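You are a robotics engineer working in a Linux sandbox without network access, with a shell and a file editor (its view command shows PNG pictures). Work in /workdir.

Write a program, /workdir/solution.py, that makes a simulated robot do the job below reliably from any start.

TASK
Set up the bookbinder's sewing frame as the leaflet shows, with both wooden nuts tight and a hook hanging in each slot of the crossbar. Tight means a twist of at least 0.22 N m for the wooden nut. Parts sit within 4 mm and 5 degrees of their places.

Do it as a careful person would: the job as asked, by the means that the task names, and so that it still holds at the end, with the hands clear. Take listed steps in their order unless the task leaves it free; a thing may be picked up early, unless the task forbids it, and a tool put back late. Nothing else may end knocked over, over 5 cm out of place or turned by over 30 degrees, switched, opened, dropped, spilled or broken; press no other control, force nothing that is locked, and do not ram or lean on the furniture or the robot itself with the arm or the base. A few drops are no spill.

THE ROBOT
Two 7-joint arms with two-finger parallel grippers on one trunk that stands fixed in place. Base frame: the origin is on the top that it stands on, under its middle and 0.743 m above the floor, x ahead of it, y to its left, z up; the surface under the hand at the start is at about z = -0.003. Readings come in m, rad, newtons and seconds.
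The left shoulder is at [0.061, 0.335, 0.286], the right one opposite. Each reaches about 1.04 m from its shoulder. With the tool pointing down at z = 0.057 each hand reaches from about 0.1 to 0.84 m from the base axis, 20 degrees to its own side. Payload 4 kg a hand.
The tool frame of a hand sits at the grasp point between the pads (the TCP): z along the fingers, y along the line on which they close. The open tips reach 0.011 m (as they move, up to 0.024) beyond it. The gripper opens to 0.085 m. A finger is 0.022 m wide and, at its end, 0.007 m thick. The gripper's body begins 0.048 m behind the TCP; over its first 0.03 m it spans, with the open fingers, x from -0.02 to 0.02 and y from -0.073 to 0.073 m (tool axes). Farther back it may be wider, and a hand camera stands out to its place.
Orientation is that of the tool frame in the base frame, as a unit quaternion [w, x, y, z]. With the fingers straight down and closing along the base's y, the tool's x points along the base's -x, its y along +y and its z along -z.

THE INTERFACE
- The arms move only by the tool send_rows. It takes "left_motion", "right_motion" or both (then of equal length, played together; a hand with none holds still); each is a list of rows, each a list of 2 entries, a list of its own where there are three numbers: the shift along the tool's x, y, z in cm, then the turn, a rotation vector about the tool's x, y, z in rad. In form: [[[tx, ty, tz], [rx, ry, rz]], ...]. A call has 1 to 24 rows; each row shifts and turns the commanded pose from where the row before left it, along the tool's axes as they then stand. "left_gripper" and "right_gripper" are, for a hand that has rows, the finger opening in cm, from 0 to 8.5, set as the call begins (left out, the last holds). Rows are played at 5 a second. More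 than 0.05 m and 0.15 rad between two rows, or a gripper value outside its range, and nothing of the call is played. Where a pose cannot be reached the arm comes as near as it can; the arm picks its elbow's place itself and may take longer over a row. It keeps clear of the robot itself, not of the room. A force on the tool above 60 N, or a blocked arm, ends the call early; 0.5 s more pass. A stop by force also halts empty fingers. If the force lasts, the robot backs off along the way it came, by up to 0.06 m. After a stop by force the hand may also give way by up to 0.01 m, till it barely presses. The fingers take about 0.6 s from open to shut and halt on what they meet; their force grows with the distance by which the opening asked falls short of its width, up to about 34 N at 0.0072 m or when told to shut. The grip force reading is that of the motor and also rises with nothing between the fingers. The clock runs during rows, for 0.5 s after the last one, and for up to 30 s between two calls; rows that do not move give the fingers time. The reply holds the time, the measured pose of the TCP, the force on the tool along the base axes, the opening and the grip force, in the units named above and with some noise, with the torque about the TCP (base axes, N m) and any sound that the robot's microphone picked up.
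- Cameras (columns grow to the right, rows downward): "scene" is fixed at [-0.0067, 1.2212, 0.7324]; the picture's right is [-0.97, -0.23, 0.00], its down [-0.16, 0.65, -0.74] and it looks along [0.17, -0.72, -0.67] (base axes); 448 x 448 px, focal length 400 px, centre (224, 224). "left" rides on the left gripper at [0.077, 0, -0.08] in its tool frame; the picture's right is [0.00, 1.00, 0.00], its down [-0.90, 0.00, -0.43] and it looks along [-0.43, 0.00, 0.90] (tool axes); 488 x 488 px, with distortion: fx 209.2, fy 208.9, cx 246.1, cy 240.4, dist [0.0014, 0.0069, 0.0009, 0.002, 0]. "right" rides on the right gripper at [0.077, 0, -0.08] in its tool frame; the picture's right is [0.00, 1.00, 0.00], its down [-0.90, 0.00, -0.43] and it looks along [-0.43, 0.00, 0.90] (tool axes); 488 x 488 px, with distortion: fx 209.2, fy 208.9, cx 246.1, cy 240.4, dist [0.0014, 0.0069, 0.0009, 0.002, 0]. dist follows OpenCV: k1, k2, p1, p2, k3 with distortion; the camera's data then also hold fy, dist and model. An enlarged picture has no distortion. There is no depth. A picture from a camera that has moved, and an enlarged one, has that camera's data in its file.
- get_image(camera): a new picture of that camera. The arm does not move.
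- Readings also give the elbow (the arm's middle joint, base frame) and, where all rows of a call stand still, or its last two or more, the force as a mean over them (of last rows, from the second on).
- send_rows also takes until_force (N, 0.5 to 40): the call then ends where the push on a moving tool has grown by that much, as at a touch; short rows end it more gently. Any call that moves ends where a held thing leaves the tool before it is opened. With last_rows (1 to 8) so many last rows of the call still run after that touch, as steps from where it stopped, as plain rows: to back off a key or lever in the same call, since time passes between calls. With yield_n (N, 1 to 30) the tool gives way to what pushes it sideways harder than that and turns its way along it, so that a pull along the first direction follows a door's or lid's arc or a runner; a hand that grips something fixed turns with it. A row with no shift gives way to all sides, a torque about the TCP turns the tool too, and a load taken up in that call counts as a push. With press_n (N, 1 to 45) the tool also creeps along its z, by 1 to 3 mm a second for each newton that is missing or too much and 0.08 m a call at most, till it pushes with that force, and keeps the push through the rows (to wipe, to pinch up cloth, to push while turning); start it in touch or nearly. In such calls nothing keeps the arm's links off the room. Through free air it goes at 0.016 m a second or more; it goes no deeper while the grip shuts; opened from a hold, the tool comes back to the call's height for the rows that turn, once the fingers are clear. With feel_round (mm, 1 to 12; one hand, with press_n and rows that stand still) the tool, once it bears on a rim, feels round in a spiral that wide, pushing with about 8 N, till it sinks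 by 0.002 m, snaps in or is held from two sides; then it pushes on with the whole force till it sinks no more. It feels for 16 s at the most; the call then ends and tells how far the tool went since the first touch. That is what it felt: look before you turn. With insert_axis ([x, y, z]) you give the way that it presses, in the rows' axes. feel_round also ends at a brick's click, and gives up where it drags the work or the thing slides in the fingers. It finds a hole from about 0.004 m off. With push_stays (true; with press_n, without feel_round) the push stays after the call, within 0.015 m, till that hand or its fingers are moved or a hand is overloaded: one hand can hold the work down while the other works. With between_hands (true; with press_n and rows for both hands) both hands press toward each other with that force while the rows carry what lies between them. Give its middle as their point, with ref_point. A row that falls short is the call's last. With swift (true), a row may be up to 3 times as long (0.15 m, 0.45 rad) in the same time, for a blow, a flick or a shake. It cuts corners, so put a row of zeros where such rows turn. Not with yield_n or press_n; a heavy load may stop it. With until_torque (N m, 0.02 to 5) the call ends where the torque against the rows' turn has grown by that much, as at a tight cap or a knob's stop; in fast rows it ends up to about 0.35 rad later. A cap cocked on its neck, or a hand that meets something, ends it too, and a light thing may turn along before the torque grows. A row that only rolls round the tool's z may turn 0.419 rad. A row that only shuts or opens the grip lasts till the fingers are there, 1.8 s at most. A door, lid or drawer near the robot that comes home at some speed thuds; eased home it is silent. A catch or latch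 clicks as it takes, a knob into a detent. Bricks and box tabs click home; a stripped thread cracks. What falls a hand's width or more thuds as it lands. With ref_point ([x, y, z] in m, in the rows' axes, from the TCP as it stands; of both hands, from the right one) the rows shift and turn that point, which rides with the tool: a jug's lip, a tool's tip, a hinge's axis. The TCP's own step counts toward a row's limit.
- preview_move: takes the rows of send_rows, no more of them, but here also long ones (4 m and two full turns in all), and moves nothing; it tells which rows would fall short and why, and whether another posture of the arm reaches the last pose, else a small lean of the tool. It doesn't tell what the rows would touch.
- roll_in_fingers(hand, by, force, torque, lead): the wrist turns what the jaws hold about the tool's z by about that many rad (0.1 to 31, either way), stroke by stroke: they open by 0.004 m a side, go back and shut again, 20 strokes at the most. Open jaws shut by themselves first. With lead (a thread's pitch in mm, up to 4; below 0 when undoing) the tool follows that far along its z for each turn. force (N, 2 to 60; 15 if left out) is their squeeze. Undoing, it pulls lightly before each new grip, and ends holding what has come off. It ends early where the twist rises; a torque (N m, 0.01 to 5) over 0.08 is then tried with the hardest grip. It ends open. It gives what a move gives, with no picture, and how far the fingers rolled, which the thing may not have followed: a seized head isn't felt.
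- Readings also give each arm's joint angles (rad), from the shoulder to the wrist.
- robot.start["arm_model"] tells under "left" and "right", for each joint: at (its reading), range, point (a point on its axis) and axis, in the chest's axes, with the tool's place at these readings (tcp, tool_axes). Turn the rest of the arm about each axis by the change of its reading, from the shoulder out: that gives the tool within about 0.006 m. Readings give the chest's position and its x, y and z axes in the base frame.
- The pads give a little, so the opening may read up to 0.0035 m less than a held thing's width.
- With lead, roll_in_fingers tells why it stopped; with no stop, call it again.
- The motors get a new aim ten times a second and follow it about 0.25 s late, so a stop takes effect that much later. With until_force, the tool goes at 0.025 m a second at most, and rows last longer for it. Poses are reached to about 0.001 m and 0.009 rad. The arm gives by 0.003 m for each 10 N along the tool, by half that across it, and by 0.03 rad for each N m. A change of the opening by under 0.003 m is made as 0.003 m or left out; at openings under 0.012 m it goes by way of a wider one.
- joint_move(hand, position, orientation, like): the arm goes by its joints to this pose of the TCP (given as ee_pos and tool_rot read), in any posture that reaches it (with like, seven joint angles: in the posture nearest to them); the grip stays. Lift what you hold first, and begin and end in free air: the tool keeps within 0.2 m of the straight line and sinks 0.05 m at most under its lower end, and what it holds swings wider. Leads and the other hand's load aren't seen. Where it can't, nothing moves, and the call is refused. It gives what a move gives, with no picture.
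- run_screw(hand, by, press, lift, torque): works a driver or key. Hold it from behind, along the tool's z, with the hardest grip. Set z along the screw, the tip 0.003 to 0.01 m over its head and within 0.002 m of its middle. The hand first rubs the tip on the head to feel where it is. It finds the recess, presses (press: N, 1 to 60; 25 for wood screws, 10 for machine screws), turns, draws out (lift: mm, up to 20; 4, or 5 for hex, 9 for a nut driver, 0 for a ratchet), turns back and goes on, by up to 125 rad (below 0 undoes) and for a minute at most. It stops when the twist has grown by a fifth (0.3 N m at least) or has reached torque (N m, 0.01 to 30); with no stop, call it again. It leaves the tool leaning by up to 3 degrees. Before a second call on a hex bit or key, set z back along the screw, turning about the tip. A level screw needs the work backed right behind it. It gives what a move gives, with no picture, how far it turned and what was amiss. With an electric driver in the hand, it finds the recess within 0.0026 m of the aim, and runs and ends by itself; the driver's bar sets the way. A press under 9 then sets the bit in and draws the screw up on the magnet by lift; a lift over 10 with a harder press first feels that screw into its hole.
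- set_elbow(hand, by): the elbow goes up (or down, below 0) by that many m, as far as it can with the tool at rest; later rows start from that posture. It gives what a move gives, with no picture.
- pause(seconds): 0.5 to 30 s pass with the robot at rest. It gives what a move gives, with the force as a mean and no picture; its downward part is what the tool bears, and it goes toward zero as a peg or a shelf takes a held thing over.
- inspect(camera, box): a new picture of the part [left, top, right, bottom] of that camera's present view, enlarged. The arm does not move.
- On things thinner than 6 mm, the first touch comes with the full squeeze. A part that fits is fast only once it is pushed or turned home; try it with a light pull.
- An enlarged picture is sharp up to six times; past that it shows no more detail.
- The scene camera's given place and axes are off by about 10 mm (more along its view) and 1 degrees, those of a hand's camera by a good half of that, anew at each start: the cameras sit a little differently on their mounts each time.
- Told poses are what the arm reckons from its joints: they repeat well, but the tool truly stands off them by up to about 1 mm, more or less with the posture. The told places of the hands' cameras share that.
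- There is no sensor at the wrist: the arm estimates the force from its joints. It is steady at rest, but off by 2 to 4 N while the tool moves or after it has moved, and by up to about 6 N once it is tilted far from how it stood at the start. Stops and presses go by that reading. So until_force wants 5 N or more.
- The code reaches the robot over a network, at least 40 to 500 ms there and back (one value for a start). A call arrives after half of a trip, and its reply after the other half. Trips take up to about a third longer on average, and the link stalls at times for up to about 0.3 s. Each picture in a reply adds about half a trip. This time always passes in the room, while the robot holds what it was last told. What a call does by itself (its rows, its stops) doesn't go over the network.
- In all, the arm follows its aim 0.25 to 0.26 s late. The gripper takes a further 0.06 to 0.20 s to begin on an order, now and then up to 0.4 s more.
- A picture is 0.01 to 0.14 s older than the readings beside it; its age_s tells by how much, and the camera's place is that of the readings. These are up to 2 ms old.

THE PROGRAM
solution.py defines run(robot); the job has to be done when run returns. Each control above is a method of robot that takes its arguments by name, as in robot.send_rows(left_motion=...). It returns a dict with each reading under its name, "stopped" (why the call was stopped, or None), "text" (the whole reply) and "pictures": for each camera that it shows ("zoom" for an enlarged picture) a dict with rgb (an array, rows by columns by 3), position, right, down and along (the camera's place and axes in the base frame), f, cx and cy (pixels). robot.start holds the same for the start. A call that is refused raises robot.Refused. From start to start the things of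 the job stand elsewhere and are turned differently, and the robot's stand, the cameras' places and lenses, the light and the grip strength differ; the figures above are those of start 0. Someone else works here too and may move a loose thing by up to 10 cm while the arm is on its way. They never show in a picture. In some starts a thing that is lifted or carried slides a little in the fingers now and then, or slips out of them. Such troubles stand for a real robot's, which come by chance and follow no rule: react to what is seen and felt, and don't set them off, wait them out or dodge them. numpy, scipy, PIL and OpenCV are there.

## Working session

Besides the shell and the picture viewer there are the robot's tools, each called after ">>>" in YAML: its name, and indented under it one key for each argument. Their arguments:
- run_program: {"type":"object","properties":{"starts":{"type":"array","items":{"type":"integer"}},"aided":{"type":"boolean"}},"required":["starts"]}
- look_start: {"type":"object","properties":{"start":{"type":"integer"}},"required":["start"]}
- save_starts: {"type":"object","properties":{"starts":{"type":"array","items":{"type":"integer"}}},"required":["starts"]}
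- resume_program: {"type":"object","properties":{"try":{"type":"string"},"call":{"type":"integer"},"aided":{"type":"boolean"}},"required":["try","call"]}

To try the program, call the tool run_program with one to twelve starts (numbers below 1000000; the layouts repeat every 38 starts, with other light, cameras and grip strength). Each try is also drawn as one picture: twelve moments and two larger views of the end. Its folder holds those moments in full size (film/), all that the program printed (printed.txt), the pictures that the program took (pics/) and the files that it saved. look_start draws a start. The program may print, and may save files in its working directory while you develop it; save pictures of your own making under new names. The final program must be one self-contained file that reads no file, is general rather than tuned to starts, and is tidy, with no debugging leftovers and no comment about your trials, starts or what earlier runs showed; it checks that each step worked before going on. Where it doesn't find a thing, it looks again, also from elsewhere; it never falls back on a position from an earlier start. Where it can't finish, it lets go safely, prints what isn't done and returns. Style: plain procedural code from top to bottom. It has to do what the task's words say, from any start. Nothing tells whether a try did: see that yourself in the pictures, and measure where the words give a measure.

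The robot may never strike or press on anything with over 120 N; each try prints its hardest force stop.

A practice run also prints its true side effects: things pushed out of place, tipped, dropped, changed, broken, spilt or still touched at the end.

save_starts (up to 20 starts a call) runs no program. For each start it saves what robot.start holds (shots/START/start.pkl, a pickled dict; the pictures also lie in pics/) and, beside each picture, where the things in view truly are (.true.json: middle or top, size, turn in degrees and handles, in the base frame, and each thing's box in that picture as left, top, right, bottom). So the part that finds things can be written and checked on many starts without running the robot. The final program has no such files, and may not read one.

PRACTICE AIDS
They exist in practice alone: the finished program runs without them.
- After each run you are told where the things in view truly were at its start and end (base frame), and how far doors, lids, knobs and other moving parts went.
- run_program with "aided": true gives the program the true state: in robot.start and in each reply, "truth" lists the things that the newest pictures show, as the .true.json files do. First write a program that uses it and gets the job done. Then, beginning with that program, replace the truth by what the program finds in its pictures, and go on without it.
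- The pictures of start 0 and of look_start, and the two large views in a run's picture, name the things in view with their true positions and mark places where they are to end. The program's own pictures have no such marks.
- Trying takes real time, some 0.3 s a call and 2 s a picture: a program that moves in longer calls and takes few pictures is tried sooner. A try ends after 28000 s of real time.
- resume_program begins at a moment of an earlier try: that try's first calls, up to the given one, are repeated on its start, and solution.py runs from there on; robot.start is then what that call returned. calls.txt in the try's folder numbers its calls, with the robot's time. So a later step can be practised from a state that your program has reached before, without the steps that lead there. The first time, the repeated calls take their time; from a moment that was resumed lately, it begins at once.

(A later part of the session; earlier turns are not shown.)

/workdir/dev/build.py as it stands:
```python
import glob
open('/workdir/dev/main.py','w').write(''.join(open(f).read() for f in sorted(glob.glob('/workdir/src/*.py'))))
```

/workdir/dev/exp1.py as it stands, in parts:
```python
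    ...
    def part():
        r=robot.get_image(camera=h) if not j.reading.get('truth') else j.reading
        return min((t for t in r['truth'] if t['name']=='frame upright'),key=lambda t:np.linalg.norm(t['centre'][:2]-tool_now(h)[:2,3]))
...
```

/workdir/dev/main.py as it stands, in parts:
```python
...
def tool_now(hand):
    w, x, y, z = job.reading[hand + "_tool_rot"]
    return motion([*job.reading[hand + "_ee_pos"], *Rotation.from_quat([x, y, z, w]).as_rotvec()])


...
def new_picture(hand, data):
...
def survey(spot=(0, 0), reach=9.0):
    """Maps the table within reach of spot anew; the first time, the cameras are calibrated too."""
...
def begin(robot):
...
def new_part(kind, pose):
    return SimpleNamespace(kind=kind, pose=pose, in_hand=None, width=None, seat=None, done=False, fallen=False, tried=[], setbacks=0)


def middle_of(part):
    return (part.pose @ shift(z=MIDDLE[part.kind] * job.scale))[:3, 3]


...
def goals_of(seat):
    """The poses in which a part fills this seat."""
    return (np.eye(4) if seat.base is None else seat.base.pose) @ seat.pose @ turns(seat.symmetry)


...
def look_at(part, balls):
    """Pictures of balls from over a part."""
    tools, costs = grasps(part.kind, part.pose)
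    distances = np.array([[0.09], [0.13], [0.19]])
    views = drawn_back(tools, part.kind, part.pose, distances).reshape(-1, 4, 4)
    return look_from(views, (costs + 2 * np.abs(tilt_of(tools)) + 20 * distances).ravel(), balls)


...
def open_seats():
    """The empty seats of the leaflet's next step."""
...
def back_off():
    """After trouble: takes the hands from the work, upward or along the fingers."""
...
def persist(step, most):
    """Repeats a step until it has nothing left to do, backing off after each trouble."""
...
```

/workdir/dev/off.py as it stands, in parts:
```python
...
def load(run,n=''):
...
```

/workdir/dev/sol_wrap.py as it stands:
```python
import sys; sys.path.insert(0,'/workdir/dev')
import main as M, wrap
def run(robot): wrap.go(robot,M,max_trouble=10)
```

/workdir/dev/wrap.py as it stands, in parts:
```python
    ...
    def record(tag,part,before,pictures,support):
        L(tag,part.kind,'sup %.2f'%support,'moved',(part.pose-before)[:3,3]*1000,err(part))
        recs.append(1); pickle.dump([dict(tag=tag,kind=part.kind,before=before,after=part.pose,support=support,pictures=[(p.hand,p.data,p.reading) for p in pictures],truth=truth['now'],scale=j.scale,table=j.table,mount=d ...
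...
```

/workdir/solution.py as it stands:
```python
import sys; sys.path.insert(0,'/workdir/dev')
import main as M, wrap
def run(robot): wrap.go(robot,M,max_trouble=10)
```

```bash
cd /workdir; cat src/b_see.py; cat dev/wrap.py; cat dev/lg.sh; cat dev/off.py
```

```text
# ---------------------------------------------------------------- pictures

def new_picture(hand, data):
    told = shift(*data["position"])
    told[:3, :3] = Rotation.from_matrix(np.column_stack([data["right"], data["down"], data["along"]])).as_matrix()
    rgb = np.asarray(data["rgb"], np.uint8)
    picture = SimpleNamespace(
        hand=hand, told=told, pose=told @ job.mount[hand], rgb=rgb, size=len(rgb),
        focal=np.array([data["f"], data.get("fy", data["f"])]), centre=np.array([data["cx"], data["cy"]]) - 0.5,
        distortion=data.get("dist", [0] * 5), tool=tool_now(hand), aim=job.aim[hand], opening=opening_now(hand))
    mask_fingers(picture)
    return picture


def sight_lines(picture, step=1):
    """Unit vectors in the camera's frame through the middles of squares of step by step pixels."""
    pixels = np.indices((picture.size // step,) * 2).T * step + (step - 1) / 2
    return unit(np.dstack([(pixels - picture.centre) / picture.focal, np.ones(pixels.shape[:2])]))


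def clear_of(picture, balls, margin):
    """Marks the pixels that look past these balls (x, y, z, radius)."""
    centres = apply(inv(picture.pose), balls[:, :3])
    clear = (centres**2).sum(1) - (sight_lines(picture, 4) @ centres.T) ** 2 > (balls[:, 3] + margin) ** 2
    return np.pad(cv2.resize(np.uint8(clear.all(-1)), (picture.size,) * 2)[3:-3, 3:-3], 3)


def mask_fingers(picture):
    """Marks the pixels that look past the whole hand, and those that look past its palm."""
    balls = moved(picture.tool, finger_balls(picture.opening))
    picture.free, picture.past_palm = clear_of(picture, balls, 0.002), clear_of(picture, balls[-1:], 0.002)


def snap(hand):
    return new_picture(hand, job.robot.get_image(camera=hand)["pictures"][hand])


def look(hand, balls):
    """A picture and an enlargement of each of these balls (x, y, z, radius), taken once the arm has settled."""
    job.reading = job.robot.pause(seconds=0.5)
    pictures = [snap(hand)]
    for ball in np.array(balls):
        wide = pictures[0]
        half = np.clip(wide.focal[0] * ball[3] / max(apply(inv(wide.pose), ball[None, :3])[0, 2], 0.02), wide.size / 12, wide.size / 3)
        middle = np.clip(project(wide, ball[:3]), half, wide.size - half)
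        reply = job.robot.inspect(camera=hand, box=np.r_[middle - half, middle + half].round().astype(int).tolist())
        pictures.append(new_picture(hand, reply["pictures"]["zoom"]))
    return pictures


def project(picture, points):
    local = (points - picture.pose[:3, 3]) @ picture.pose[:3, :3]
    x, y = np.moveaxis(local[..., :2] / np.maximum(local[..., 2:], 1e-3), -1, 0)
    k1, k2, p1, p2, k3 = picture.distortion
    r = np.minimum(x * x + y * y, 4)
    gain = 1 + r * (k1 + r * (k2 + r * k3))
    bent = np.stack([x * gain + 2 * p1 * x * y + p2 * (r + 2 * x * x), y * gain + 2 * p2 * x * y + p1 * (r + 2 * y * y)], -1)
    return np.clip(bent * picture.focal + picture.centre, -9999, 9999).astype(np.float32)


def sample(image, pixels):
    """The image's values at pixels, of any shape; zero outside it."""
    flat = pixels.reshape(-1, 2)
    padded = np.pad(flat, ((0, 512 - len(flat) % 512), (0, 0))).reshape(-1, 512, 2)
    values = cv2.remap(image, padded, None, cv2.INTER_LINEAR).reshape(-1, *image.shape[2:])
    return values[:len(flat)].reshape(pixels.shape[:-1] + image.shape[2:])


def log_colours(picture, pixels=None):
    """The logarithm of the colours, which makes contrasts alike in light and shade."""
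    return np.log((picture.rgb if pixels is None else sample(picture.rgb, pixels)) + np.float32(12))


def plane(xs, ys, z):
    return np.stack(np.broadcast_arrays(xs[:, None], ys, z), -1)


def texture(picture, points):
    """The fine detail that the picture shows at a 2-D array of points, and where it shows them."""
    pixels = project(picture, points)
    grey = cv2.remap(log_colours(picture).mean(2), pixels, None, cv2.INTER_LINEAR, borderMode=cv2.BORDER_REPLICATE)
    grey = cv2.GaussianBlur(grey, (0, 0), 0.7)
    free = cv2.erode(sample(picture.free, pixels), np.ones((7, 7)))
    return np.clip(128 + 350 * (grey - cv2.GaussianBlur(grey, (0, 0), 5)), 0, 255).astype(np.uint8), free


def calibrate(hand, pictures):
    """Finds how the camera sits on the hand: rays to the same feature from two pictures have to meet."""
    middle, span = np.mean([picture.told[:2, 3] for picture in pictures], 0), np.arange(-0.7, 0.7, 0.002)
    sift = cv2.SIFT_create(1200, contrastThreshold=0.02, enable_precise_upscale=True)
    features = []
    for picture in pictures:
        keys, looks = sift.detectAndCompute(*texture(picture, plane(middle[0] + span, middle[1] + span, 0.0)))
        if len(keys) > 10:
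            spots = np.array([[*(middle + span[0] + 0.002 * np.array(key.pt[::-1])), 0] for key in keys])
            features.append((picture.told, spots, unit(apply(inv(picture.pose), spots)), looks))
    pairs = []
    for i, (pose_a, spots_a, rays_a, looks_a) in enumerate(features):
        for pose_b, spots_b, rays_b, looks_b in features[:i]:
            if norm(pose_a[:3, 3] - pose_b[:3, 3]) > 0.03:
                pairs += [(pose_a, pose_b, rays_a[best.queryIdx], rays_b[best.trainIdx])
                          for best, second in cv2.BFMatcher().knnMatch(looks_a, looks_b, k=2)
                          if best.distance < 0.75 * second.distance
                          and norm(spots_a[best.queryIdx] - spots_b[best.trainIdx]) < 0.08]
    if len(pairs) < 60:
        raise Trouble(f"the {hand} camera sees too little to be calibrated")
    poses_a, poses_b, rays_a, rays_b = map(np.array, zip(*pairs))

    def misses(step, tolerance):
        a, b = poses_a @ motion(step), poses_b @ motion(step)
        base = unit(b[:, :3, 3] - a[:, :3, 3])
        ray_a, ray_b = np.einsum("nij,nj->ni", a[:, :3, :3], rays_a), np.einsum("nij,nj->ni", b[:, :3, :3], rays_b)
        spread = np.hypot(norm(np.cross(base, ray_a), axis=1), norm(np.cross(base, ray_b), axis=1))
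        return np.r_[(np.cross(ray_a, ray_b) * base).sum(1) / spread / tolerance, step / 0.02]

    step = np.zeros(6)
    for tolerance in (0.005, 0.001):
        step = least_squares(misses, step, args=(tolerance,), loss="cauchy", x_scale=0.01).x
    job.mount[hand] = motion(step)
    for picture in pictures:
        picture.pose = picture.told @ job.mount[hand]
        mask_fingers(picture)


# ---------------------------------------------------------------- the map of the table

def stereo(first, second, focal=200, half=300):
    """The points that two pictures agree on."""
    base = second.pose[:3, 3] - first.pose[:3, 3]
    across = unit(base)
    down = unit(across * across[2] - [0, 0, 1])
    span = np.arange(-half, half) / focal
    rays = down + span[:, None, None] * np.cross(down, across) + span[:, None] * across
    (left, left_free), (right, right_free) = (texture(p, p.pose[:3, 3] + rays) for p in (first, second))
    most = 16 * int(focal * norm(base) / 0.15 / 16 + 1)
    matcher = cv2.StereoSGBM_create(0, most, 7, P1=400, P2=2500, disp12MaxDiff=1, uniquenessRatio=15,
                                    speckleWindowSize=150, speckleRange=1)
    disparity = matcher.compute(*(np.pad(np.where(free, image, 128), ((0, 0), (most, 0)), constant_values=128)
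                                  for image, free in ((left, left_free), (right, right_free))))[:, most:] / 16
    rows, columns = np.indices(disparity.shape)
    partners = np.dstack([columns - disparity, rows]).astype(np.float32)
    a, b = left - np.float32(128), sample(right, partners) - np.float32(128)
    likeness = cv2.blur(a * b, (9, 9)) / np.sqrt(cv2.blur(a * a, (9, 9)) * cv2.blur(b * b, (9, 9)) + 1)
    good = (disparity > 3) & (left_free > 0) & (sample(right_free, partners) > 0) & (likeness > 0.6)
    return first.pose[:3, 3] + rays[good] * (focal * norm(base) / disparity[good, None])


def add_to_map(picture):
    """Pairs a picture with its nearest forerunners and notes the voxels that they show."""
    apart = [norm(picture.pose[:2, 3] - other.pose[:2, 3]) for other in job.pictures]
    arms = np.vstack([arm_balls(hand, joints_now(hand), WIDE_OPEN, load_balls(hand)) for hand in SIDE] + [TRUNK_BALLS])
    depth = np.full((picture.size // 4,) * 2, 9, np.float32)
    for k in [k for k in np.argsort(apart) if 0.06 < apart[k] < 0.24][:3]:
        points = stereo(picture, job.pictures[k])
        column, row = (project(picture, points) / 4).astype(int).T
        np.minimum.at(depth, (row, column), norm(points - picture.pose[:3, 3], axis=1))
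        voxels = np.unique(np.round(points / VOXEL).astype(np.int16), axis=0)
        on_robot = (norm(voxels[:, None] * VOXEL - arms[:, :3], axis=-1) < arms[:, 3] + 0.035).any(1)
        job.votes.append(voxels[~on_robot])
    picture.depth = cv2.erode(depth % 9, np.ones((2, 2)))
    job.pictures.append(picture)


def rebuild_map():
    """A voxel counts if two pairs saw it and few pictures saw through it; the room ends where the table does."""
    voxels, votes = np.unique(np.vstack(job.votes), axis=0, return_counts=True)
    points, votes = voxels[votes > 1] * VOXEL, votes[votes > 1]
    seen_through = sum(sample(picture.depth, project(picture, points) / 4 - 0.5)
                       > norm(points - picture.pose[:3, 3], axis=1) + 0.04 for picture in job.pictures)
    points = points[seen_through < votes / 2]
    points = points[cKDTree(points).query(points, 8)[0][:, -1] < 0.025]
    on_part = cKDTree(np.vstack(job.erased)).query(points)[0] < 0.036
    rails = [apply(hook.pose, RAIL * job.scale) for hook in parts_of("hook") if stands(hook.pose) and not hook.seat]
    points = np.vstack([points[~on_part | (points[:, 2] < job.table + 0.012)], *rails])
    height = points[:, 2] - job.table
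    job.cloud = points
    level = np.median(height[cKDTree(points[:, :2]).query(points[:, :2], 25)[1]], 1)
    job.obstacles = cKDTree(points[(height > 0.045) | (np.minimum(height, level) > 0.018)])
    job.ground = cKDTree(points[(np.abs(height) < 0.016) & (level < 0.018), :2])
    job.room = ConvexHull(np.vstack([job.known_free, job.ground.data])).equations


def first_look(hand):
    """Rolls and tilts the hand above where it starts, which calibrates its camera and begins the map."""
    azimuth, radius = polar(hand, job.aim[hand])
    radius, way = min(radius, 0.48), np.sign(-joints_now(hand)[6])
    views = [(0, roll * way, 0) for roll in (2.4, 1.2, 0, -1.2, -2.4)]
    views += [(-0.09, -2.1 * way, -0.45), (-0.06, -1.57 * way, -0.3), (-0.1, -1.0 * way, 0.45), (-0.12, -1.57 * way, 0)]
    pictures = []
    for nearer, roll, tilt in views:
        swing(hand, posture(hand, station(hand, azimuth, radius + nearer, SURVEY_HEIGHT, roll, tilt)))
        pictures.append(snap(hand))
    calibrate(hand, pictures)
    for picture in pictures:
        add_to_map(picture)
    rebuild_map()


def sweep(hand, spot, reach):
    """Takes pictures from high above every free stretch of the table within reach of spot.

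    Later sweeps go to the places of the first, so that the pictures can be compared; after two in vain, elsewhere.
    """
    sideways = np.copysign(1.57 - 0.6 * ((job.in_vain + 1) // 3 % 3), -joints_now(hand)[6])
    poses = np.array([station(hand, azimuth, radius, SURVEY_HEIGHT, roll, tilt)
                      for radius, roll, tilt in ((0.3, sideways, 0), (0.44, sideways, 0), (0.6, 0, 0.45))
                      for azimuth in np.arange(-0.9, 1.7, 0.07 / radius)])
    if job.first_pictures and job.in_vain % 3 < 2:
        poses = np.array([old.aim for old in job.first_pictures if old.hand == hand])
    while len(poses):
        eyes = (poses @ CAMERA)[:, :2, 3]
        fresh = cKDTree([(9, 9)] + [picture.pose[:2, 3] for picture in job.pictures]).query(eyes)[0] > 0.12
        wanted = fresh & (job.ground.query(eyes)[0] < 0.12) & (norm(eyes - spot, axis=1) < reach)
        wanted &= crowding(hand, posture(hand, poses), WIDE_OPEN, 0.09, both_arms=False) < 0.3
        if not wanted.any():
            break
        k = np.where(wanted, norm(posture(hand, poses) - joints_now(hand), axis=1), np.inf).argmin()
        park(OTHER[hand])
        if find_way(hand, poses[k]):
            travel(hand, poses[k])
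            add_to_map(snap(hand))
            rebuild_map()
        poses = np.delete(poses, k, 0)


def survey(spot=(0, 0), reach=9.0):
    """Maps the table within reach of spot anew; the first time, the cameras are calibrated too."""
    if job.first_pictures:
        job.votes, job.pictures = [np.round(job.cloud / VOXEL).astype(np.int16)] * 4, []
        job.erased = [np.zeros((0, 3))] + [part_balls(part)[:, :3] for part in job.parts]
    else:
        for hand in SIDE:
            slide(hand, shift(z=SURVEY_HEIGHT - job.aim[hand][2, 3]) @ job.aim[hand], 0.04)
        for hand in SIDE:
            first_look(hand)
    for hand in sorted(SIDE, key=lambda hand: norm(job.aim[hand][:2, 3] - spot)) if job.first_pictures else SIDE:
        sweep(hand, spot, reach)
    job.in_vain, job.first_pictures = job.in_vain + 1, job.first_pictures or job.pictures


def begin(robot):
    job.robot, job.reading = robot, robot.start
    job.aim = {hand: tool_now(hand) for hand in SIDE}
    job.mount = {hand: np.eye(4) for hand in SIDE}
    job.held = {hand: None for hand in SIDE}
    job.parts, job.pictures, job.votes, job.erased = [], [], [], [np.zeros((0, 3))]
    job.table, job.scale, job.in_vain, job.random = 0.0, 1.0, 0, np.random.default_rng(0)
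    job.bed, job.bed_missed, job.doubts, job.lost_at = None, False, [], None
    job.parked = {hand: False for hand in SIDE}
    job.dead_ends = {hand: [] for hand in SIDE}
    job.first_pictures, job.first_places = [], np.zeros((0, 4))
    around = turn("z", np.arange(8) * np.pi / 4)[:, :2, 0]
    job.known_free = np.vstack([job.aim[hand][:2, 3] + 0.15 * around for hand in SIDE]
                               + [SHOULDER[hand][:2] + [-0.15, 0] + 0.3 * around for hand in SIDE])
"""Development wrapper: runs dev/main.py, logs against the truth and saves what the fits saw."""
import sys,pickle,time,traceback,copy,os
import numpy as np
np.set_printoptions(precision=1,suppress=True,linewidth=200,legacy='1.25')
NAME={'bed':'sewing frame bed','upright':'frame upright','crossbar':'crossbar','nut':'wooden nut','hook':'tape hook'}
CENTRE={'bed':(0,-.049,-.017),'upright':(0,0,.1065),'crossbar':(0,0,.01),'nut':(0,0,.0125),'hook':(0,0,-.0193)}
STRIP=False
DROP={}
def go(robot,M,max_trouble=99,body=None):
    j=M.job; log=open('log.txt','w'); truth={'now':[],'all':[]}; recs=[]; t0=time.time()
    def L(*a): print('%6.1f'%j.reading.get('time',0),*a,file=log,flush=True)
    class Spy:
        start=robot.start; Refused=robot.Refused
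        def __getattr__(s,name):
            f=getattr(robot,name)
            def g(**kw):
                if 'until_torque' in kw and max(j.reading[h+'_finger_force'] for h in M.SIDE)>41 and STRIP: kw['until_torque']=3
                try: r=f(**kw)
                except robot.Refused as e:
                    h=kw.get('hand'); L('REFUSED',name,e,h and j.reading[h+'_joint angles'],np.round(kw.get('like',0),2).tolist()); raise
                if r.get('truth'):
                    truth['last']=r['truth']
                    for k,q in enumerate(M.parts_of('nut')):
                        near=[t for n in('wooden nut','frame upright') for t in r['truth'] if q.seat and t['name']==n and np.hypot(*(q.pose[:2,3]-t['centre'][:2]))<.01]
                        if len(near)==2 and truth.get(k)!=near[0]['yaw']: truth[k]=near[0]['yaw']; L('NUT',k,int(near[0]['yaw']),int(near[1]['yaw']),near[0]['centre'][2])
                if r.get('truth') and r.get('pictures'):
                    truth['now']=list(r['truth'])+(truth['now'] if name=='inspect' else [])
                    for t in r['truth']:
                        if not any(t['name']==u['name'] and np.allclose(t['centre'],u['centre'],atol=.003) for u in truth['all']): truth['all'].append(t)
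                if name in('send_rows','joint_move','roll_in_fingers'):
                    h=kw.get('hand') or ('left' if 'left_motion' in kw else 'right')
                    extra=[l[:170] for l in r['text'].split('\n') if l and not l.startswith(('left_','right_','chest','time','left joints','right joints','stopped'))]
                    opts={k:v for k,v in kw.items() if k not in(h+'_motion','hand','position','orientation','like')}
                    if r['stopped'] or extra or opts: print('%6.1f'%r['time'],'  ',name[:5],h[0],opts,'p',r[h+'_ee_pos'],'F',r[h+'_force'],'M',r[h+'_moment'],'w',r[h+'_grip_width'],(r['stopped'] or '').replace('the force on the tool changed by as much as was asked','force')[:200],extra or '',file=log,flush=True)
                return r
            return g
    np_=M.new_picture
    def new_picture(hand,data):
        p=np_(hand,data); p.data=dict(data,rgb=np.asarray(data['rgb'],np.uint8)); p.reading={k:v for k,v in j.reading.items() if k not in('pictures','text','truth')}; return p
    M.new_picture=new_picture
    def err(part):
        c=M.apply(part.pose,np.array([CENTRE[part.kind]])*j.scale)[0]; ts=[t for t in truth['now'] if t['name']==NAME[part.kind]] or [t for t in truth['all'] if t['name']==NAME[part.kind]]
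        if not ts: return 'at %s'%(c*1000)
        t=min(ts,key=lambda t:np.linalg.norm(c-t['centre'])); sym={'upright':90,'nut':1,'hook':360 if part.pose[2,3]>.15 else 180}.get(part.kind,180); yaw=np.degrees(np.arctan2(part.pose[1,0],part.pose[0,0]))
        return 'at %s err %s yaw %.1f tilt %.1f/%s'%((c*1000).round(),(c-t['centre'])*1000,(yaw-t['yaw']+sym/2)%sym-sym/2,np.degrees(np.arccos(min(1,part.pose[2,2]))),t['tilt'])
    def record(tag,part,before,pictures,support):
        L(tag,part.kind,'sup %.2f'%support,'moved',(part.pose-before)[:3,3]*1000,err(part))
        recs.append(1); pickle.dump([dict(tag=tag,kind=part.kind,before=before,after=part.pose,support=support,pictures=[(p.hand,p.data,p.reading) for p in pictures],truth=truth['now'],scale=j.scale,table=j.table,mount=dict(j.mount),others=[(q.kind,q.pose) for q in j.parts if q is not part],held={h:(q.kind,q.in_hand,q.pose) for h,q in j.held.items() if q and q is not part})],open('fits%03d.pkl'%len(recs),'wb'))
    me=M.measure
    def measure(part,poses,pictures,*a,**k):
        b=poses[0]; s=me(part,poses,pictures,*a,**k); record({'measure_held':'held','measure_base':'base'}.get(sys._getframe(1).f_code.co_name,'rest'),part,b,pictures,s); return s
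    M.measure=measure
    ts=M.take_stock; su=M.suspects; surveys=[]
    def snapshot():
        snap=dict(raw=[(p.hand,p.data,p.reading) for p in j.pictures],depths=[p.depth for p in j.pictures],votes=list(j.votes),cloud=j.cloud,mount=dict(j.mount),known_free=j.known_free,reading=j.pictures[-1].reading if j.pictures else None,truth=list(truth['all']),scale=j.scale,table=j.table,parts=[(q.kind,q.pose) for q in j.parts])
        pickle.dump(snap,open('survey%s.pkl'%(len(surveys) or ''),'wb')); surveys.append(1); truth['now']=[]
    def take_stock():
        snapshot(); ts(); L('stock scale %.4f table %.1f'%(j.scale,j.table*1000),'bed',err(j.bed))
        for p in j.parts: L('  found',p.kind,err(p))
    def suspects(kind):
        snapshot(); r=su(kind)
        for p,poses in [e for e in r if M.is_wanted(e[0])][:3]: L('  suspect',len(surveys)-1,kind,len(poses),err(p))
        return r
    M.take_stock=take_stock; M.suspects=suspects
    sv=M.survey
    def survey(*a): truth['all'].clear(); sv(*a)
    M.survey=survey; states=[]
    def state():
        pickle.dump({k:v for k,v in vars(j).items() if k not in('robot','pictures','first_pictures','reading')}|dict(reading={k:v for k,v in j.reading.items() if k!='pictures'}),open('state%d.pkl'%len(states),'wb')); states.append(1); return len(states)-1
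    def traced(name,show=lambda r:''):
        f=getattr(M,name)
        def g(*a,**k):
            name in('lower','let_nut_go','plan_turning','greatest_twist') or L('>',name,*[x if isinstance(x,str) else getattr(x,'kind','') for x in a])
            try: r=f(*a,**k)
            except M.Trouble as e: L('!!',name,e,'state',state()); raise
            if show(r): L('<',name,show(r))
            return r
        setattr(M,name,g)
    for n in('survey','put_down','tighten','seek','set_aside','spare_seat','look_at','set_true','reach_for'): traced(n)
    M.FINISH.update(nut=M.tighten,hook=M.set_true); mb=M.measure_bow
    def measure_bow(part,pictures):
        b=part.pose; mb(part,pictures)
        if part.seat and pictures: record('side',part,b,pictures,1)
    M.measure_bow=measure_bow
    traced('pick_up',lambda h:'%s tilt %.0f'%(h,np.degrees(M.tilt_of(j.aim[h])))); traced('lower',lambda r:'short %.1f'%(r*1000))
    traced('plan_turning',lambda r:'%s tilt %.0f n %d'%(r[0],np.degrees(M.tilt_of(r[1][0])),len(r[1])))
    traced('let_nut_go',lambda r:'%.2f'%r); traced('greatest_twist',lambda r:'%.2f'%r)
    sw=M.swing; rnd=np.random.default_rng(int(1e4*robot.start['left_ee_pos'][0])+len(DROP))
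    def swing(hand,*a):
        sw(hand,*a); p=j.held[hand]
        if p and DROP.get(p.kind,0)>0 and not p.fallen and rnd.random()<.45:
            DROP[p.kind]-=1; L('TEST DROP',p.kind,p.pose[:3,3]*1000); j.robot.send_rows(**{hand+'_motion':[M.STILL],hand+'_gripper':8.5}); M.set_grip(hand,0)
    M.swing=swing
    bo=M.back_off; count=[]
    def back_off(*a):
        count.append(1)
        if len(count)>max_trouble: raise KeyboardInterrupt
        return bo(*a)
    M.back_off=back_off
    try: body(Spy(),L,truth,recs,record) if body else M.run(Spy())
    except KeyboardInterrupt: print('stopped by the wrapper')
    except Exception: traceback.print_exc(file=log); print(traceback.format_exc()[-400:])
    if truth['now']: import fin; L('FINAL',fin.report(truth['now']))
    state(); L('end; real %.0f s, cpu %.0f s, %d MB'%(time.time()-t0,time.process_time(),__import__('resource').getrusage(0).ru_maxrss/1024))
#!/bin/bash
# lg.sh run from to [all]
awk -v a=$2 -v b=$3 '$1>=a && $1<=b' /workdir/runs/$1/log.txt | { [ -n "$4" ] && cat || grep -v "send_"; } | sed -E "s/ moved \[[^]]*\]//; s/stopped in row ([0-9]+) \([a-z ]*\)/stop \1/; s/; the commanded pose.*//; s/([0-9]\.[0-9]{4})[0-9]+/\1/g; s/  +/ /g" | cut -c1-170
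import sys,os; sys.path.insert(0,'/workdir/dev'); os.system('python /workdir/dev/build.py')
import main as M, pickle, numpy as np, time, cv2, glob
from mont import mont
from truth import things
np.set_printoptions(precision=4,suppress=True,linewidth=200,legacy='1.25')
j=M.job
def load(run,n=''):
    d=pickle.load(open(f'/workdir/runs/{run}/survey{n}.pkl','rb')); j.snapshot=d
    class R: start=d['reading']
    M.begin(R); j.mount=d['mount']; j.votes=d['votes'] if 'depths' in d else []; j.cloud=d['cloud']; j.known_free=d['known_free']
    for hand,data,reading in d['raw']:
        j.reading=reading; p=M.new_picture(hand,data); p.rgb=data['rgb']
        if 'depths' in d: p.depth=d['depths'][len(j.pictures)]; j.pictures.append(p)
        else: M.add_to_map(p)
    if 'depths' not in d:
        d['depths']=[p.depth for p in j.pictures]; d['votes']=j.votes; pickle.dump(d,open(f'/workdir/runs/{run}/survey.pkl','wb'))
    j.reading=d['reading']; M.rebuild_map()
    T=list(d['truth']); i=int(run.split('start')[1])%38
    for t in things(i if i!=9 else 47):
        if not any(t['name']==u['name'] and np.allclose(t['centre'][:2],u['centre'][:2],atol=.004) for u in T): T.append(t)
    return T
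def topview(T=(),k=2):
    X=j.cloud; H=np.full((220,140),-1.,np.float32); i=np.round((X[:,1]+1)/.01).astype(int); c=np.round((X[:,0]+.3)/.01).astype(int); ok=(i>=0)&(c>=0)&(i<220)&(c<140)
    np.maximum.at(H,(i[ok],c[ok]),X[ok,2]); v=cv2.applyColorMap(np.clip((H+.05)*255/.35,0,255).astype(np.uint8),cv2.COLORMAP_TURBO)[...,::-1]*(H>-.5)[...,None]
    G=M.grid(np.arange(220)*.01-1,np.arange(140)*.01-.3)[:,::-1]; out=((G@j.room[:,:2].T+j.room[:,2]).max(1)>0).reshape(220,140); v[out&(H<-.5)]=70
    v=cv2.resize(v.astype(np.uint8),None,fx=k,fy=k,interpolation=0); px=lambda p:(int((p[0]+.305)*100*k),int((p[1]+1.005)*100*k))
    for t in T:
        if t['name'] in('wooden nut','frame upright','crossbar','tape hook'): cv2.circle(v,px(t['centre']),4,(255,255,255))
    for p in j.pictures: cv2.circle(v,px(p.pose[:3,3]),1,(255,0,255),-1)
    return np.ascontiguousarray(v[::-1])
RUNS=sorted({int(f.split('/')[3].split('start')[1]):f.split('/')[3] for f in sorted(glob.glob('/workdir/runs/*/survey.pkl')) if f.split('/')[3]>'014'}.values(),key=lambda r:int(r.split('start')[1]))

NAME={'bed':'sewing frame bed','upright':'frame upright','crossbar':'crossbar','nut':'wooden nut','hook':'tape hook'}
def truepose(kind,t,s):
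    c=np.array(t['centre']); T=M.shift(*c)@M.turn('z',np.radians(t['yaw']))
    if kind=='upright' and t['tilt']>45: T=T@M.turn('x',-np.pi/2)
    return T@M.shift(*(np.array({'bed':(0,.049,.017),'upright':(0,0,-.1065),'crossbar':(0,0,-.01),'nut':(0,0,-.0125),'hook':(0,0,.0193)}[kind])*s))
def tscale(T): b=[t for t in T if t['name']=='sewing frame bed'][0]; return b['size'][0]/.34,b['foot_top_z'][0]

def recs(run): return [r for f in sorted(glob.glob(f'/workdir/runs/{run}/fits*.pkl')) for r in pickle.load(open(f,'rb'))]
def setup(r):
    class R: start=r['pictures'][0][2]
    M.begin(R); j.mount=r['mount']; j.scale=r['scale']; j.table=r['table']; j.parts=[M.new_part(k,p) for k,p in r['others']]; pics=[]
    for h,d,rd in r['pictures']:
        j.reading=rd; p=M.new_picture(h,d); p.rgb=d['rgb']; pics.append(p)
    for h,(k,ih,P) in r.get('held',{}).items():
        q=[q for q in j.parts if q.kind==k and np.allclose(q.pose,P)][0]; q.in_hand=ih; j.held[h]=q
    if r['tag']=='held':
        for p in pics: p.pose=pics[-1].tool@np.linalg.inv(p.tool)@p.pose; p.tool=pics[-1].tool
    return M.new_part(r['kind'],r['before']),pics
def true_of(r):
    ts=[t for t in r['truth'] if t['name']==NAME[r['kind']]]
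    return min((truepose(r['kind'],t,r['scale']) for t in ts),key=lambda P:np.linalg.norm(P[:3,3]-r['after'][:3,3])) if ts else None
def draw(p,part,names,k=1.5,crop=None):
    im=cv2.resize(p.rgb,None,fx=k,fy=k,interpolation=cv2.INTER_CUBIC); E=np.vstack([M.EDGES[n] for n in names]); X=M.outline(p,part.pose,E)[0]; seen=M.in_sight(p,part,X)
    for u,s in zip((M.project(p,X)+.5)*k-.5,seen):
        if s: cv2.circle(im,(int(u[0]*16),int(u[1]*16)),18,(0,255,255),-1,cv2.LINE_AA,4)
    return im
def load2(run,n):
    """a later survey, with the first one's pictures"""
    load(run); first=j.pictures; T0=j.snapshot['truth']; s=pickle.load(open(f'/workdir/runs/{run}/survey1.pkl','rb'))['scale']
    ghosts=[M.new_part(k,truepose(k,t,s)) for t in load(run) for k in M.COUNT if t['name']==NAME[k]]
    load(run,n); d=j.snapshot; j.first_pictures=first; j.scale,j.table=d['scale'],d['table']; j.parts=[M.new_part(k,p) for k,p in d['parts']]; j.in_vain=1
    j.first_places=np.vstack([M.part_balls(g) for g in ghosts]); j.erased+=[M.part_balls(p)[:,:3] for p in j.parts]; M.rebuild_map()
    j.bed=M.new_part('bed',truepose('bed',[t for t in T0 if t['name']==NAME['bed']][0],s))
    return d['truth']
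def state(run,n):
    j.dead_ends={h:[] for h in M.SIDE}; vars(j).update(pickle.load(open(f'/workdir/runs/{run}/state{n}.pkl','rb'))); j.pictures=[]
```

```bash
cd /workdir; dev/lg.sh 036_start152 1400 1520 a | cut -c1-200; ls runs/036_start152 | head -30; cat runs/036_start152/printed.txt | head; df -h /workdir | tail -1
```

```text
1412.1 rest hook sup 0.87 at [181. 187. 54.] err [-0. -0.3 0.6] yaw 0.3 tilt 0.0/0
1415.3 send_ l {'left_gripper': 3.5786} p [0.1821, 0.1849, 0.1706] F [-0.7, 0.4, -0.3] M [-0.06, -0.1, 0.03] w 0.0357 
1418.8 send_ l {'until_force': 7} p [0.181, 0.1857, 0.1011] F [0.3, 0.3, 1.1] M [-0.06, 0.02, 0.14] w 0.0357 
1420.0 rest hook sup 0.93 at [181. 187. 54.] err [-0. 0.1 0.6] yaw -0.8 tilt 0.0/0
1422.5 send_ l {'left_gripper': 0} p [0.1811, 0.1856, 0.1013] F [0.2, 0.4, 1.1] M [-0.08, 0.02, 0.13] w 0.0183 
1425.0 < pick_up left tilt -9
1425.0 > put_down left hook
1437.8 held hook sup 0.88 at [392. 310. 281.] err [-1. -0.1 -0.3] yaw 0.1 tilt 0.6/0
1437.8 base crossbar sup 0.76 at [332. 322. 190.] err [-0.4 0.5 1. ] yaw 0.1 tilt 0.0/0
1456.9 held hook sup 0.68 at [388. 309. 281.] err [-3.5 -1.5 0.9] yaw 6.0 tilt 8.0/1
1456.9 base crossbar sup 0.84 at [331. 322. 189.] err [-1.4 0.1 -0.1] yaw 0.1 tilt 0.0/0
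1469.0 held hook sup 0.91 at [398. 311. 281.] err [ 1.7 0.1 -0.1] yaw -0.5 tilt 10.0/8
1469.0 base crossbar sup 0.84 at [330. 322. 189.] err [-1.8 0. 0.5] yaw 0.1 tilt 0.0/0
1481.1 held hook sup 0.86 at [392. 310. 280.] err [ 2. 1.1 -0.3] yaw -1.1 tilt 2.0/2
1481.1 base crossbar sup 0.81 at [330. 322. 189.] err [-1.7 -0. 0.4] yaw 0.0 tilt 0.0/0
1486.2 send_ l {} p [0.3905, 0.3106, 0.3085] F [-1.0, 0.4, 0.5] M [-0.12, -0.08, 0.03] w 0.0 stop 2: the held thing left the tool
1486.2 !! lower the hook slipped out of the fingers state 1
1486.2 !! put_down the hook slipped out of the fingers state 2
1487.5 send_ l {'left_gripper': 1.6} p [0.3904, 0.3107, 0.3083] F [-1.2, 0.4, 0.5] M [-0.12, -0.11, 0.05] w 0.0159 
1490.0 send_ l {'left_gripper': 8.5} p [0.3904, 0.3108, 0.3082] F [-1.1, 0.6, 0.4] M [-0.14, -0.09, 0.05] w 0.0849 
1491.9 send_ r {'right_gripper': 8.5} p [0.3566, -0.2848, 0.4197] F [-0.1, 0.2, -0.4] M [0.01, -0.01, -0.08] w 0.0852 
1491.9 > seek hook
1491.9 > survey 
calls.txt
film
film.png
fits001.pkl
fits002.pkl
fits003.pkl
fits004.pkl
fits005.pkl
fits006.pkl
fits007.pkl
fits008.pkl
fits009.pkl
fits010.pkl
fits011.pkl
fits012.pkl
fits013.pkl
fits014.pkl
fits015.pkl
fits016.pkl
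fits017.pkl
fits018.pkl
fits019.pkl
fits020.pkl
fits021.pkl
fits022.pkl
fits023.pkl
fits024.pkl
fits025.pkl
fits026.pkl
fits027.pkl
Trouble: the crossbar slipped out of the fingers
Trouble: the hook slipped out of the fingers
Trouble: one hook is not to be seen
Trouble: one hook is not to be seen
Trouble: one hook is not to be seen
Trouble: one hook is not to be seen
Trouble: one hook is not to be seen
Trouble: one hook is not to be seen
Trouble: one hook is not to be seen
Trouble: the hook is not where it was
/dev/vda        252G   27G   55G  33% /
```

```bash
cd /workdir; grep -n "crossbar" runs/036_start154/log.txt | cut -c1-190 | head -50
```

```text
3: 136.8   found crossbar at [611. 527.   8.] err [-1.7  0.7  1. ] yaw -0.4 tilt 0.0/0
41: 308.5 > pick_up crossbar crossbar
42: 321.8 rest crossbar sup 0.94 moved [ 1.   0.5 -0.6] at [612. 527.   7.] err [-0.8  1.2  0.4] yaw -0.5 tilt 0.0/0
45: 329.0 rest crossbar sup 0.86 moved [ 0.2 -0.5  0. ] at [612. 527.   7.] err [-0.6  0.8  0.4] yaw -0.6 tilt 0.0/0
48: 334.4 > put_down left crossbar
49: 346.6 held crossbar sup 0.80 moved [-0.2  0.  -0.1] at [332. 409. 287.] err [-0.7  0.1 -0.2] yaw -0.2 tilt 0.8/0
55: 370.5 rest crossbar sup 0.78 moved [-0.1 -0.7 -1.6] at [331. 409. 198.] err [-0.1 -0.5  0.4] yaw 0.4 tilt 0.0/0
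85: 552.5 base crossbar sup 0.90 moved [ 0.4 -0.3 -1.6] at [331. 409. 197.] err [ 0.3 -0.8 -1.1] yaw 0.4 tilt 0.0/0
236: 851.0 base crossbar sup 0.85 moved [-1.3 -2.1 -4.9] at [330. 407. 192.] err [-1.2 -1.7 -6.1] yaw 0.2 tilt 0.0/0
249: 886.2 base crossbar sup 0.48 moved [-0.   4.1 -0.2] at [330. 411. 192.] err [-1.3  3.4 -6.2] yaw -0.3 tilt 0.0/0
250: 886.2 !! put_down the crossbar is not where it was state 2
254: 898.9 base crossbar sup 0.48 moved [-0.3  4.1 -0.3] at [329. 411. 192.] err [-1.5  3.4 -6.3] yaw -0.3 tilt 0.0/0
255: 898.9 !! put_down the crossbar is not where it was state 3
259: 911.4 base crossbar sup 0.52 moved [-0.2  3.7  0.5] at [330. 411. 192.] err [-1.4  3.1 -5.6] yaw -0.2 tilt 0.0/0
270: 946.7 base crossbar sup 0.39 moved [-1.1  1.7  1.2] at [330. 412. 194.] err [-2.4  3.1 -4.3] yaw 0.4 tilt 0.0/0
271: 946.7 !! put_down the crossbar is not where it was state 4
290:1017.5 base crossbar sup 0.80 moved [0.9 0.1 6.1] at [332. 410. 199.] err [-0.4  1.4  0.6] yaw -0.0 tilt 0.0/0
478:1416.8 base crossbar sup 0.67 moved [ 2.  -1.8  0.5] at [333. 409. 199.] err [ 1.2 -0.2  1.1] yaw 0.4 tilt 0.0/0
480:1435.9 base crossbar sup 0.68 moved [ 0.5 -1.2 -1.5] at [332. 409. 198.] err [ 0.3 -0.5 -0.4] yaw 0.4 tilt 0.0/0
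485:1462.0 base crossbar sup 0.68 moved [-0.  -0.   1.2] at [332. 409. 199.] err [-0.2 -0.2  0.8] yaw 0.3 tilt 0.0/0
499:1514.7 base crossbar sup 0.76 moved [-0.5  2.2 -2. ] at [331. 411. 197.] err [-0.7  2.  -1.1] yaw 0.3 tilt 0.0/0
501:1534.4 base crossbar sup 0.71 moved [-1.7 -0.3  1.2] at [330. 410. 198.] err [-1.6  1.2  0.1] yaw 0.3 tilt 0.0/0
506:1560.1 base crossbar sup 0.66 moved [ 0.3 -0.1  0. ] at [331. 410. 198.] err [-0.7  0.7  0.1] yaw 0.3 tilt 0.0/0
520:1610.5 base crossbar sup 0.73 moved [ 0.  -0.2 -0. ] at [331. 410. 198.] err [-0.8  0.6  0. ] yaw 0.3 tilt 0.0/0
522:1630.3 base crossbar sup 0.69 moved [ 0.5  0.  -0.8] at [332. 410. 197.] err [-0.3  0.7 -0.8] yaw 0.3 tilt 0.0/0
527:1656.6 base crossbar sup 0.51 moved [ 0.3 -0.   1.1] at [332. 410. 198.] err [-0.2  0.8  0.3] yaw 0.3 tilt 0.0/0
532:1666.8 > look_at crossbar 
```

```bash
cd /workdir; python dev/build.py; cmp solution.py dev/sol_wrap.py; cp dev/main.py solution.py; grep -h -B0 "left the tool" runs/0[23]*/log.txt | wc -l; for f in runs/0[23]*/log.txt; do grep -A1 "left the tool" $f | grep '!!' | sed "s|^|$(basename $(dirname $f)) |"; done | cut -c1-110 | tail -60
```

```text
69
024_start18  259.5 !! pick_up the upright slipped out of the fingers
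024_start18 1123.3 !! put_down the hook slipped out of the fingers
024_start19  215.5 !! put_down the upright slipped out of the fingers
024_start19  519.3 !! put_down the hook slipped out of the fingers
025_start21  747.5 !! pick_up the crossbar slipped out of the fingers
026_start18  399.1 !! put_down the nut slipped out of the fingers state 0
026_start19  337.3 !! pick_up the upright slipped out of the fingers state 0
026_start21  336.4 !! put_down the crossbar slipped out of the fingers state 0
026_start29  389.5 !! put_down the nut slipped out of the fingers state 0
026_start33  334.6 !! put_down the crossbar slipped out of the fingers state 0
026_start34  233.3 !! pick_up the upright slipped out of the fingers state 0
029_start15 1342.1 !! put_down the hook slipped out of the fingers state 0
029_start18  284.7 !! put_down the upright slipped out of the fingers state 0
029_start19  352.1 !! put_down the upright slipped out of the fingers state 0
029_start19  995.3 !! put_down the nut slipped out of the fingers state 2
029_start21  379.3 !! put_down the crossbar slipped out of the fingers state 0
029_start29 1093.6 !! put_down the hook slipped out of the fingers state 0
029_start34  417.5 !! put_down the nut slipped out of the fingers state 0
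029_start34  521.6 !! pick_up the nut slipped out of the fingers state 1
029_start34 1200.5 !! put_down the hook slipped out of the fingers state 2
029_start34 1472.1 !! put_down the hook slipped out of the fingers state 5
030_start5 2098.8 !! put_down the hook slipped out of the fingers state 6
031_start120  246.4 !! put_down the upright slipped out of the fingers state 0
031_start123  666.9 !! put_down the nut slipped out of the fingers state 0
031_start126  252.5 !! put_down the upright slipped out of the fingers state 0
031_start130 1165.0 !! pick_up the hook slipped out of the fingers state 0
032_start121  393.7 !! pick_up the crossbar slipped out of the fingers state 0
032_start121 1258.3 !! put_down the hook slipped out of the fingers state 3
032_start150  185.6 !! pick_up the upright slipped out of the fingers state 0
032_start150  708.4 !! pick_up the nut slipped out of the fingers state 1
036_start139  254.5 !! pick_up the upright slipped out of the fingers state 0
036_start139  368.6 !! pick_up the upright slipped out of the fingers state 1
036_start152  351.4 !! pick_up the crossbar slipped out of the fingers state 0
036_start152 1486.2 !! lower the hook slipped out of the fingers state 1
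```

>>> run_program:
  starts: [156,157]

```text
start 156: the program ran to its end; ended at 1633 s after 985 calls; force stops 0; side effects: none; picture: runs/037_start156/film.png
truly, at the start (base frame, m): sewing frame bed middle [0.451, 0.342, 0.015], turned 133.0 degrees; frame upright middle [0.463, 0.722, 0.11], turned 68.0 degrees; frame upright middle [0.571, 0.758, 0.11], turned -169.0 degrees; crossbar middle [0.782, 0.538, 0.007], turned 51.0 degrees; tape hook middle [0.255, 0.205, 0.057], turned -122.0 degrees; tape hook middle [0.224, 0.155, 0.057], turned -122.0 degrees; tape hook middle [0.193, 0.104, 0.057], turned -122.0 degrees; wooden nut middle [0.412, 0.606, 0.01], turned -13.0 degrees; wooden nut middle [0.601, 0.622, 0.01], turned 80.0 degrees; leaflet middle [0.649, 0.044, 0.136], turned -135.0 degrees; hook stand middle [0.224, 0.155, 0.037], turned -122.0 degrees; letter o type middle [0.18, -0.05, 0.013], turned -131.0 degrees; letter a type middle [0.142, -0.017, 0.013], turned -131.0 degrees; letter p type middle [0.151, -0.084, 0.013], turned -131.0 degrees; letter e type middle [0.113, -0.051, 0.013], turned -131.0 degrees
truly, at the end (base frame, m): sewing frame bed middle [0.451, 0.342, 0.015], turned 133.0 degrees; frame upright middle [0.511, 0.199, 0.119], turned 42.0 degrees; frame upright middle [0.313, 0.411, 0.119], turned 132.0 degrees; crossbar middle [0.411, 0.305, 0.205], turned 133.0 degrees; tape hook middle [0.411, 0.305, 0.194], turned 132.0 degrees; tape hook middle [0.456, 0.256, 0.194], turned 132.0 degrees; tape hook middle [0.365, 0.354, 0.194], turned 133.0 degrees; wooden nut middle [0.313, 0.411, 0.229], turned 72.0 degrees; wooden nut middle [0.511, 0.199, 0.229], turned 135.0 degrees
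Trouble: the upright slipped out of the fingers
Trouble: the fingers met something on their way to the nut
Trouble: the nut is not where it was

start 157: the program ran to its end; ended at 1613 s after 948 calls; force stops 0; side effects: none; picture: runs/037_start157/film.png
truly, at the start (base frame, m): sewing frame bed middle [0.351, 0.447, 0.009], turned 65.0 degrees; frame upright middle [0.734, 0.511, 0.1], turned -15.0 degrees; frame upright middle [0.779, 0.706, 0.1], turned -133.0 degrees; crossbar middle [0.595, 0.531, 0.002], turned -38.0 degrees; tape hook middle [0.182, 0.227, 0.049], turned -120.0 degrees; tape hook middle [0.154, 0.178, 0.049], turned -120.0 degrees; tape hook middle [0.125, 0.129, 0.049], turned -120.0 degrees; wooden nut middle [0.471, 0.748, 0.004], turned 161.0 degrees; wooden nut middle [0.591, 0.716, 0.004], turned 99.0 degrees; leaflet middle [0.576, 0.185, 0.128], turned -113.0 degrees; hook stand middle [0.154, 0.178, 0.03], turned -120.0 degrees; letter o type middle [0.161, -0.021, 0.008], turned -128.0 degrees; letter a type middle [0.122, 0.01, 0.008], turned -128.0 degrees; letter p type middle [0.134, -0.055, 0.008], turned -128.0 degrees; upright stand middle [0.649, 0.648, 0.008], turned -128.0 degrees; type case middle [0.087, -0.075, -0.003], turned -128.0 degrees
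truly, at the end (base frame, m): sewing frame bed middle [0.351, 0.447, 0.009], turned 65.0 degrees; frame upright middle [0.245, 0.343, 0.109], turned -116.0 degrees; frame upright middle [0.364, 0.595, 0.109], turned -116.0 degrees; crossbar middle [0.303, 0.47, 0.191], turned -115.0 degrees; tape hook middle [0.33, 0.529, 0.181], turned 65.0 degrees; tape hook middle [0.277, 0.412, 0.181], turned 65.0 degrees; tape hook middle [0.303, 0.47, 0.181], turned 66.0 degrees; wooden nut middle [0.245, 0.343, 0.214], turned -42.0 degrees; wooden nut middle [0.364, 0.595, 0.214], turned -150.0 degrees
```

```bash
cd /workdir; cat dev/sol_wrap.py; grep -n " 148[0-9]\.\| 149[0-2]\." runs/036_start152/calls.txt | cut -c1-120 | head -20; ls runs/036_start152/*.pkl | grep -v fits; cat dev/v.py
```

```text
import sys; sys.path.insert(0,'/workdir/dev')
import main as M, wrap
def run(robot): wrap.go(robot,M,max_trouble=10)
823:823 1481.1 s pause
824:824 1481.3 s get_image
825:825 1481.7 s inspect
826:826 1482.0 s inspect
827:827 1486.2 s send_rows
828:828 1487.5 s send_rows
829:829 1488.5 s send_rows
830:830 1490.0 s send_rows
831:831 1490.9 s send_rows
832:832 1491.9 s send_rows
runs/036_start152/state0.pkl
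runs/036_start152/state1.pkl
runs/036_start152/state10.pkl
runs/036_start152/state11.pkl
runs/036_start152/state12.pkl
runs/036_start152/state2.pkl
runs/036_start152/state3.pkl
runs/036_start152/state4.pkl
runs/036_start152/state5.pkl
runs/036_start152/state6.pkl
runs/036_start152/state7.pkl
runs/036_start152/state8.pkl
runs/036_start152/state9.pkl
runs/036_start152/survey.pkl
runs/036_start152/survey1.pkl
runs/036_start152/survey10.pkl
runs/036_start152/survey2.pkl
runs/036_start152/survey3.pkl
runs/036_start152/survey4.pkl
runs/036_start152/survey5.pkl
runs/036_start152/survey6.pkl
runs/036_start152/survey7.pkl
runs/036_start152/survey8.pkl
runs/036_start152/survey9.pkl
"""v.py run tag:kind:index[:pic,pic] ... : overlays of recorded fits"""
from off import *
R=recs(sys.argv[1]); ims=[]
for a in sys.argv[2:]:
    a=a.split(':'); r=[r for r in R if r['tag']==a[0] and r['kind']==a[1]][int(a[2])]; part,pics=setup(r); part.pose=r['after']
    names=[part.kind]+{'upright':['tenon'],'hook':['shank']}.get(part.kind,[])
    ims+=[draw(pics[int(k)],part,names,1) for k in (a[3].split(',') if len(a)>3 else range(len(pics)))]
mont(ims,'/tmp/a.png',min(4,len(ims)))
```

```bash
cd /workdir; cat > dev/resume.py <<'E'
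"""Restores the job of an earlier wrapped try, for resume_program."""
import pickle, numpy as np
def restore(M,robot,run,n):
    j=M.job; d=pickle.load(open(f'/workdir/runs/{run}/survey.pkl','rb')); M.begin(robot); j.mount=d['mount']; first=[]
    for (hand,data,reading),depth in zip(d['raw'],d['depths']):
        j.reading=reading; p=M.new_picture(hand,data); p.depth=depth; p.aim=p.tool; first.append(p)
    vars(j).update(pickle.load(open(f'/workdir/runs/{run}/state{n}.pkl','rb')))
    j.robot,j.reading,j.first_pictures,j.pictures=robot,robot.start,first,list(first)
    j.aim={h:M.tool_now(h) for h in M.SIDE}
def carry_on(M):
    M.back_off(); M.persist(M.next_step,40); M.persist(M.clear_hands,3)
E
cat > solution.py <<'E'
import sys; sys.path.insert(0,'/workdir/dev')
import main as M, wrap, resume, numpy as np
def body(robot,L,truth,recs,record):
    resume.restore(M,robot,'036_start152',2); M.back_off()
    seat=M.open_seats()[0]; part=M.new_part('hook',M.goals_of(seat)[0])
    for k in range(2):
        pics=M.look_at(part,[[*M.middle_of(part),0.07]]); record('rest',part,part.pose,pics,0)
def run(robot): wrap.go(robot,M,max_trouble=10,body=body)
E
```

```text
(no output)
```

>>> resume_program:
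  try: "036_start152"
  call: 827
  aided: true

```text
start 152: the program ran to its end; ended at 1525 s after 21 calls; force stops 0; side effects: none; picture: runs/038_start152/film.png
truly, at the start (base frame, m): sewing frame bed middle [0.341, 0.372, 0.014], turned 169.0 degrees; frame upright middle [0.312, 0.546, 0.102], turned 53.0 degrees; frame upright middle [0.07, 0.58, 0.102], turned 114.0 degrees; crossbar middle [0.37, 0.646, 0.007], turned -4.0 degrees; tape hook middle [0.181, 0.187, 0.053], turned -103.0 degrees; tape hook middle [0.169, 0.134, 0.053], turned -103.0 degrees; tape hook middle [0.156, 0.081, 0.053], turned -103.0 degrees; wooden nut middle [0.195, 0.774, 0.009], turned 150.0 degrees; wooden nut middle [0.185, 0.896, 0.009], turned 32.0 degrees; letter o type middle [0.339, -0.04, 0.014], turned -93.0 degrees; letter a type middle [0.289, -0.037, 0.014], turned -93.0 degrees; letter p type middle [0.337, -0.085, 0.014], turned -93.0 degrees; letter e type middle [0.286, -0.082, 0.014], turned -93.0 degrees; letter r type middle [0.334, -0.129, 0.014], turned -93.0 degrees; letter g type middle [0.284, -0.127, 0.014], turned -93.0 degrees; type case middle [0.309, -0.128, 0.003], turned -93.0 degrees
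truly, at the end (base frame, m): sewing frame bed middle [0.341, 0.372, 0.014], turned 169.0 degrees; frame upright middle [0.201, 0.348, 0.11], turned -11.0 degrees; frame upright middle [0.463, 0.298, 0.11], turned 78.0 degrees; crossbar middle [0.332, 0.322, 0.189], turned 169.0 degrees; tape hook middle [0.417, 0.325, 0.2], turned 78.0 degrees; tape hook middle [0.33, 0.322, 0.18], turned 170.0 degrees; tape hook middle [0.27, 0.333, 0.18], turned 170.0 degrees; wooden nut middle [0.201, 0.348, 0.211], turned -108.0 degrees; wooden nut middle [0.463, 0.298, 0.211], turned -26.0 degrees; leaflet middle [0.656, 0.413, 0.135], turned -97.0 degrees; hook stand middle [0.169, 0.134, 0.035], turned -103.0 degrees; letter y type middle [0.329, -0.219, 0.014], turned -93.0 degrees; letter l type middle [0.279, -0.216, 0.014], turned -93.0 degrees; letter t type middle [0.332, -0.174, 0.014], turned -93.0 degrees; leaflet middle [0.603, -0.395, 0.135], turned -93.0 degrees; letter h type middle [0.281, -0.171, 0.014], turned -93.0 degrees
```

```bash
cd /workdir/dev; python v.py 038_start152 rest:hook:0:1,3 rest:hook:1:1,3; python - <<'E'
import cv2
im=cv2.imread('/tmp/a.png'); print(im.shape); cv2.imwrite('/tmp/a.png',cv2.resize(im,None,fx=.7,fy=.7,interpolation=cv2.INTER_AREA))
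E
```

```text
(488, 1952, 3)
```

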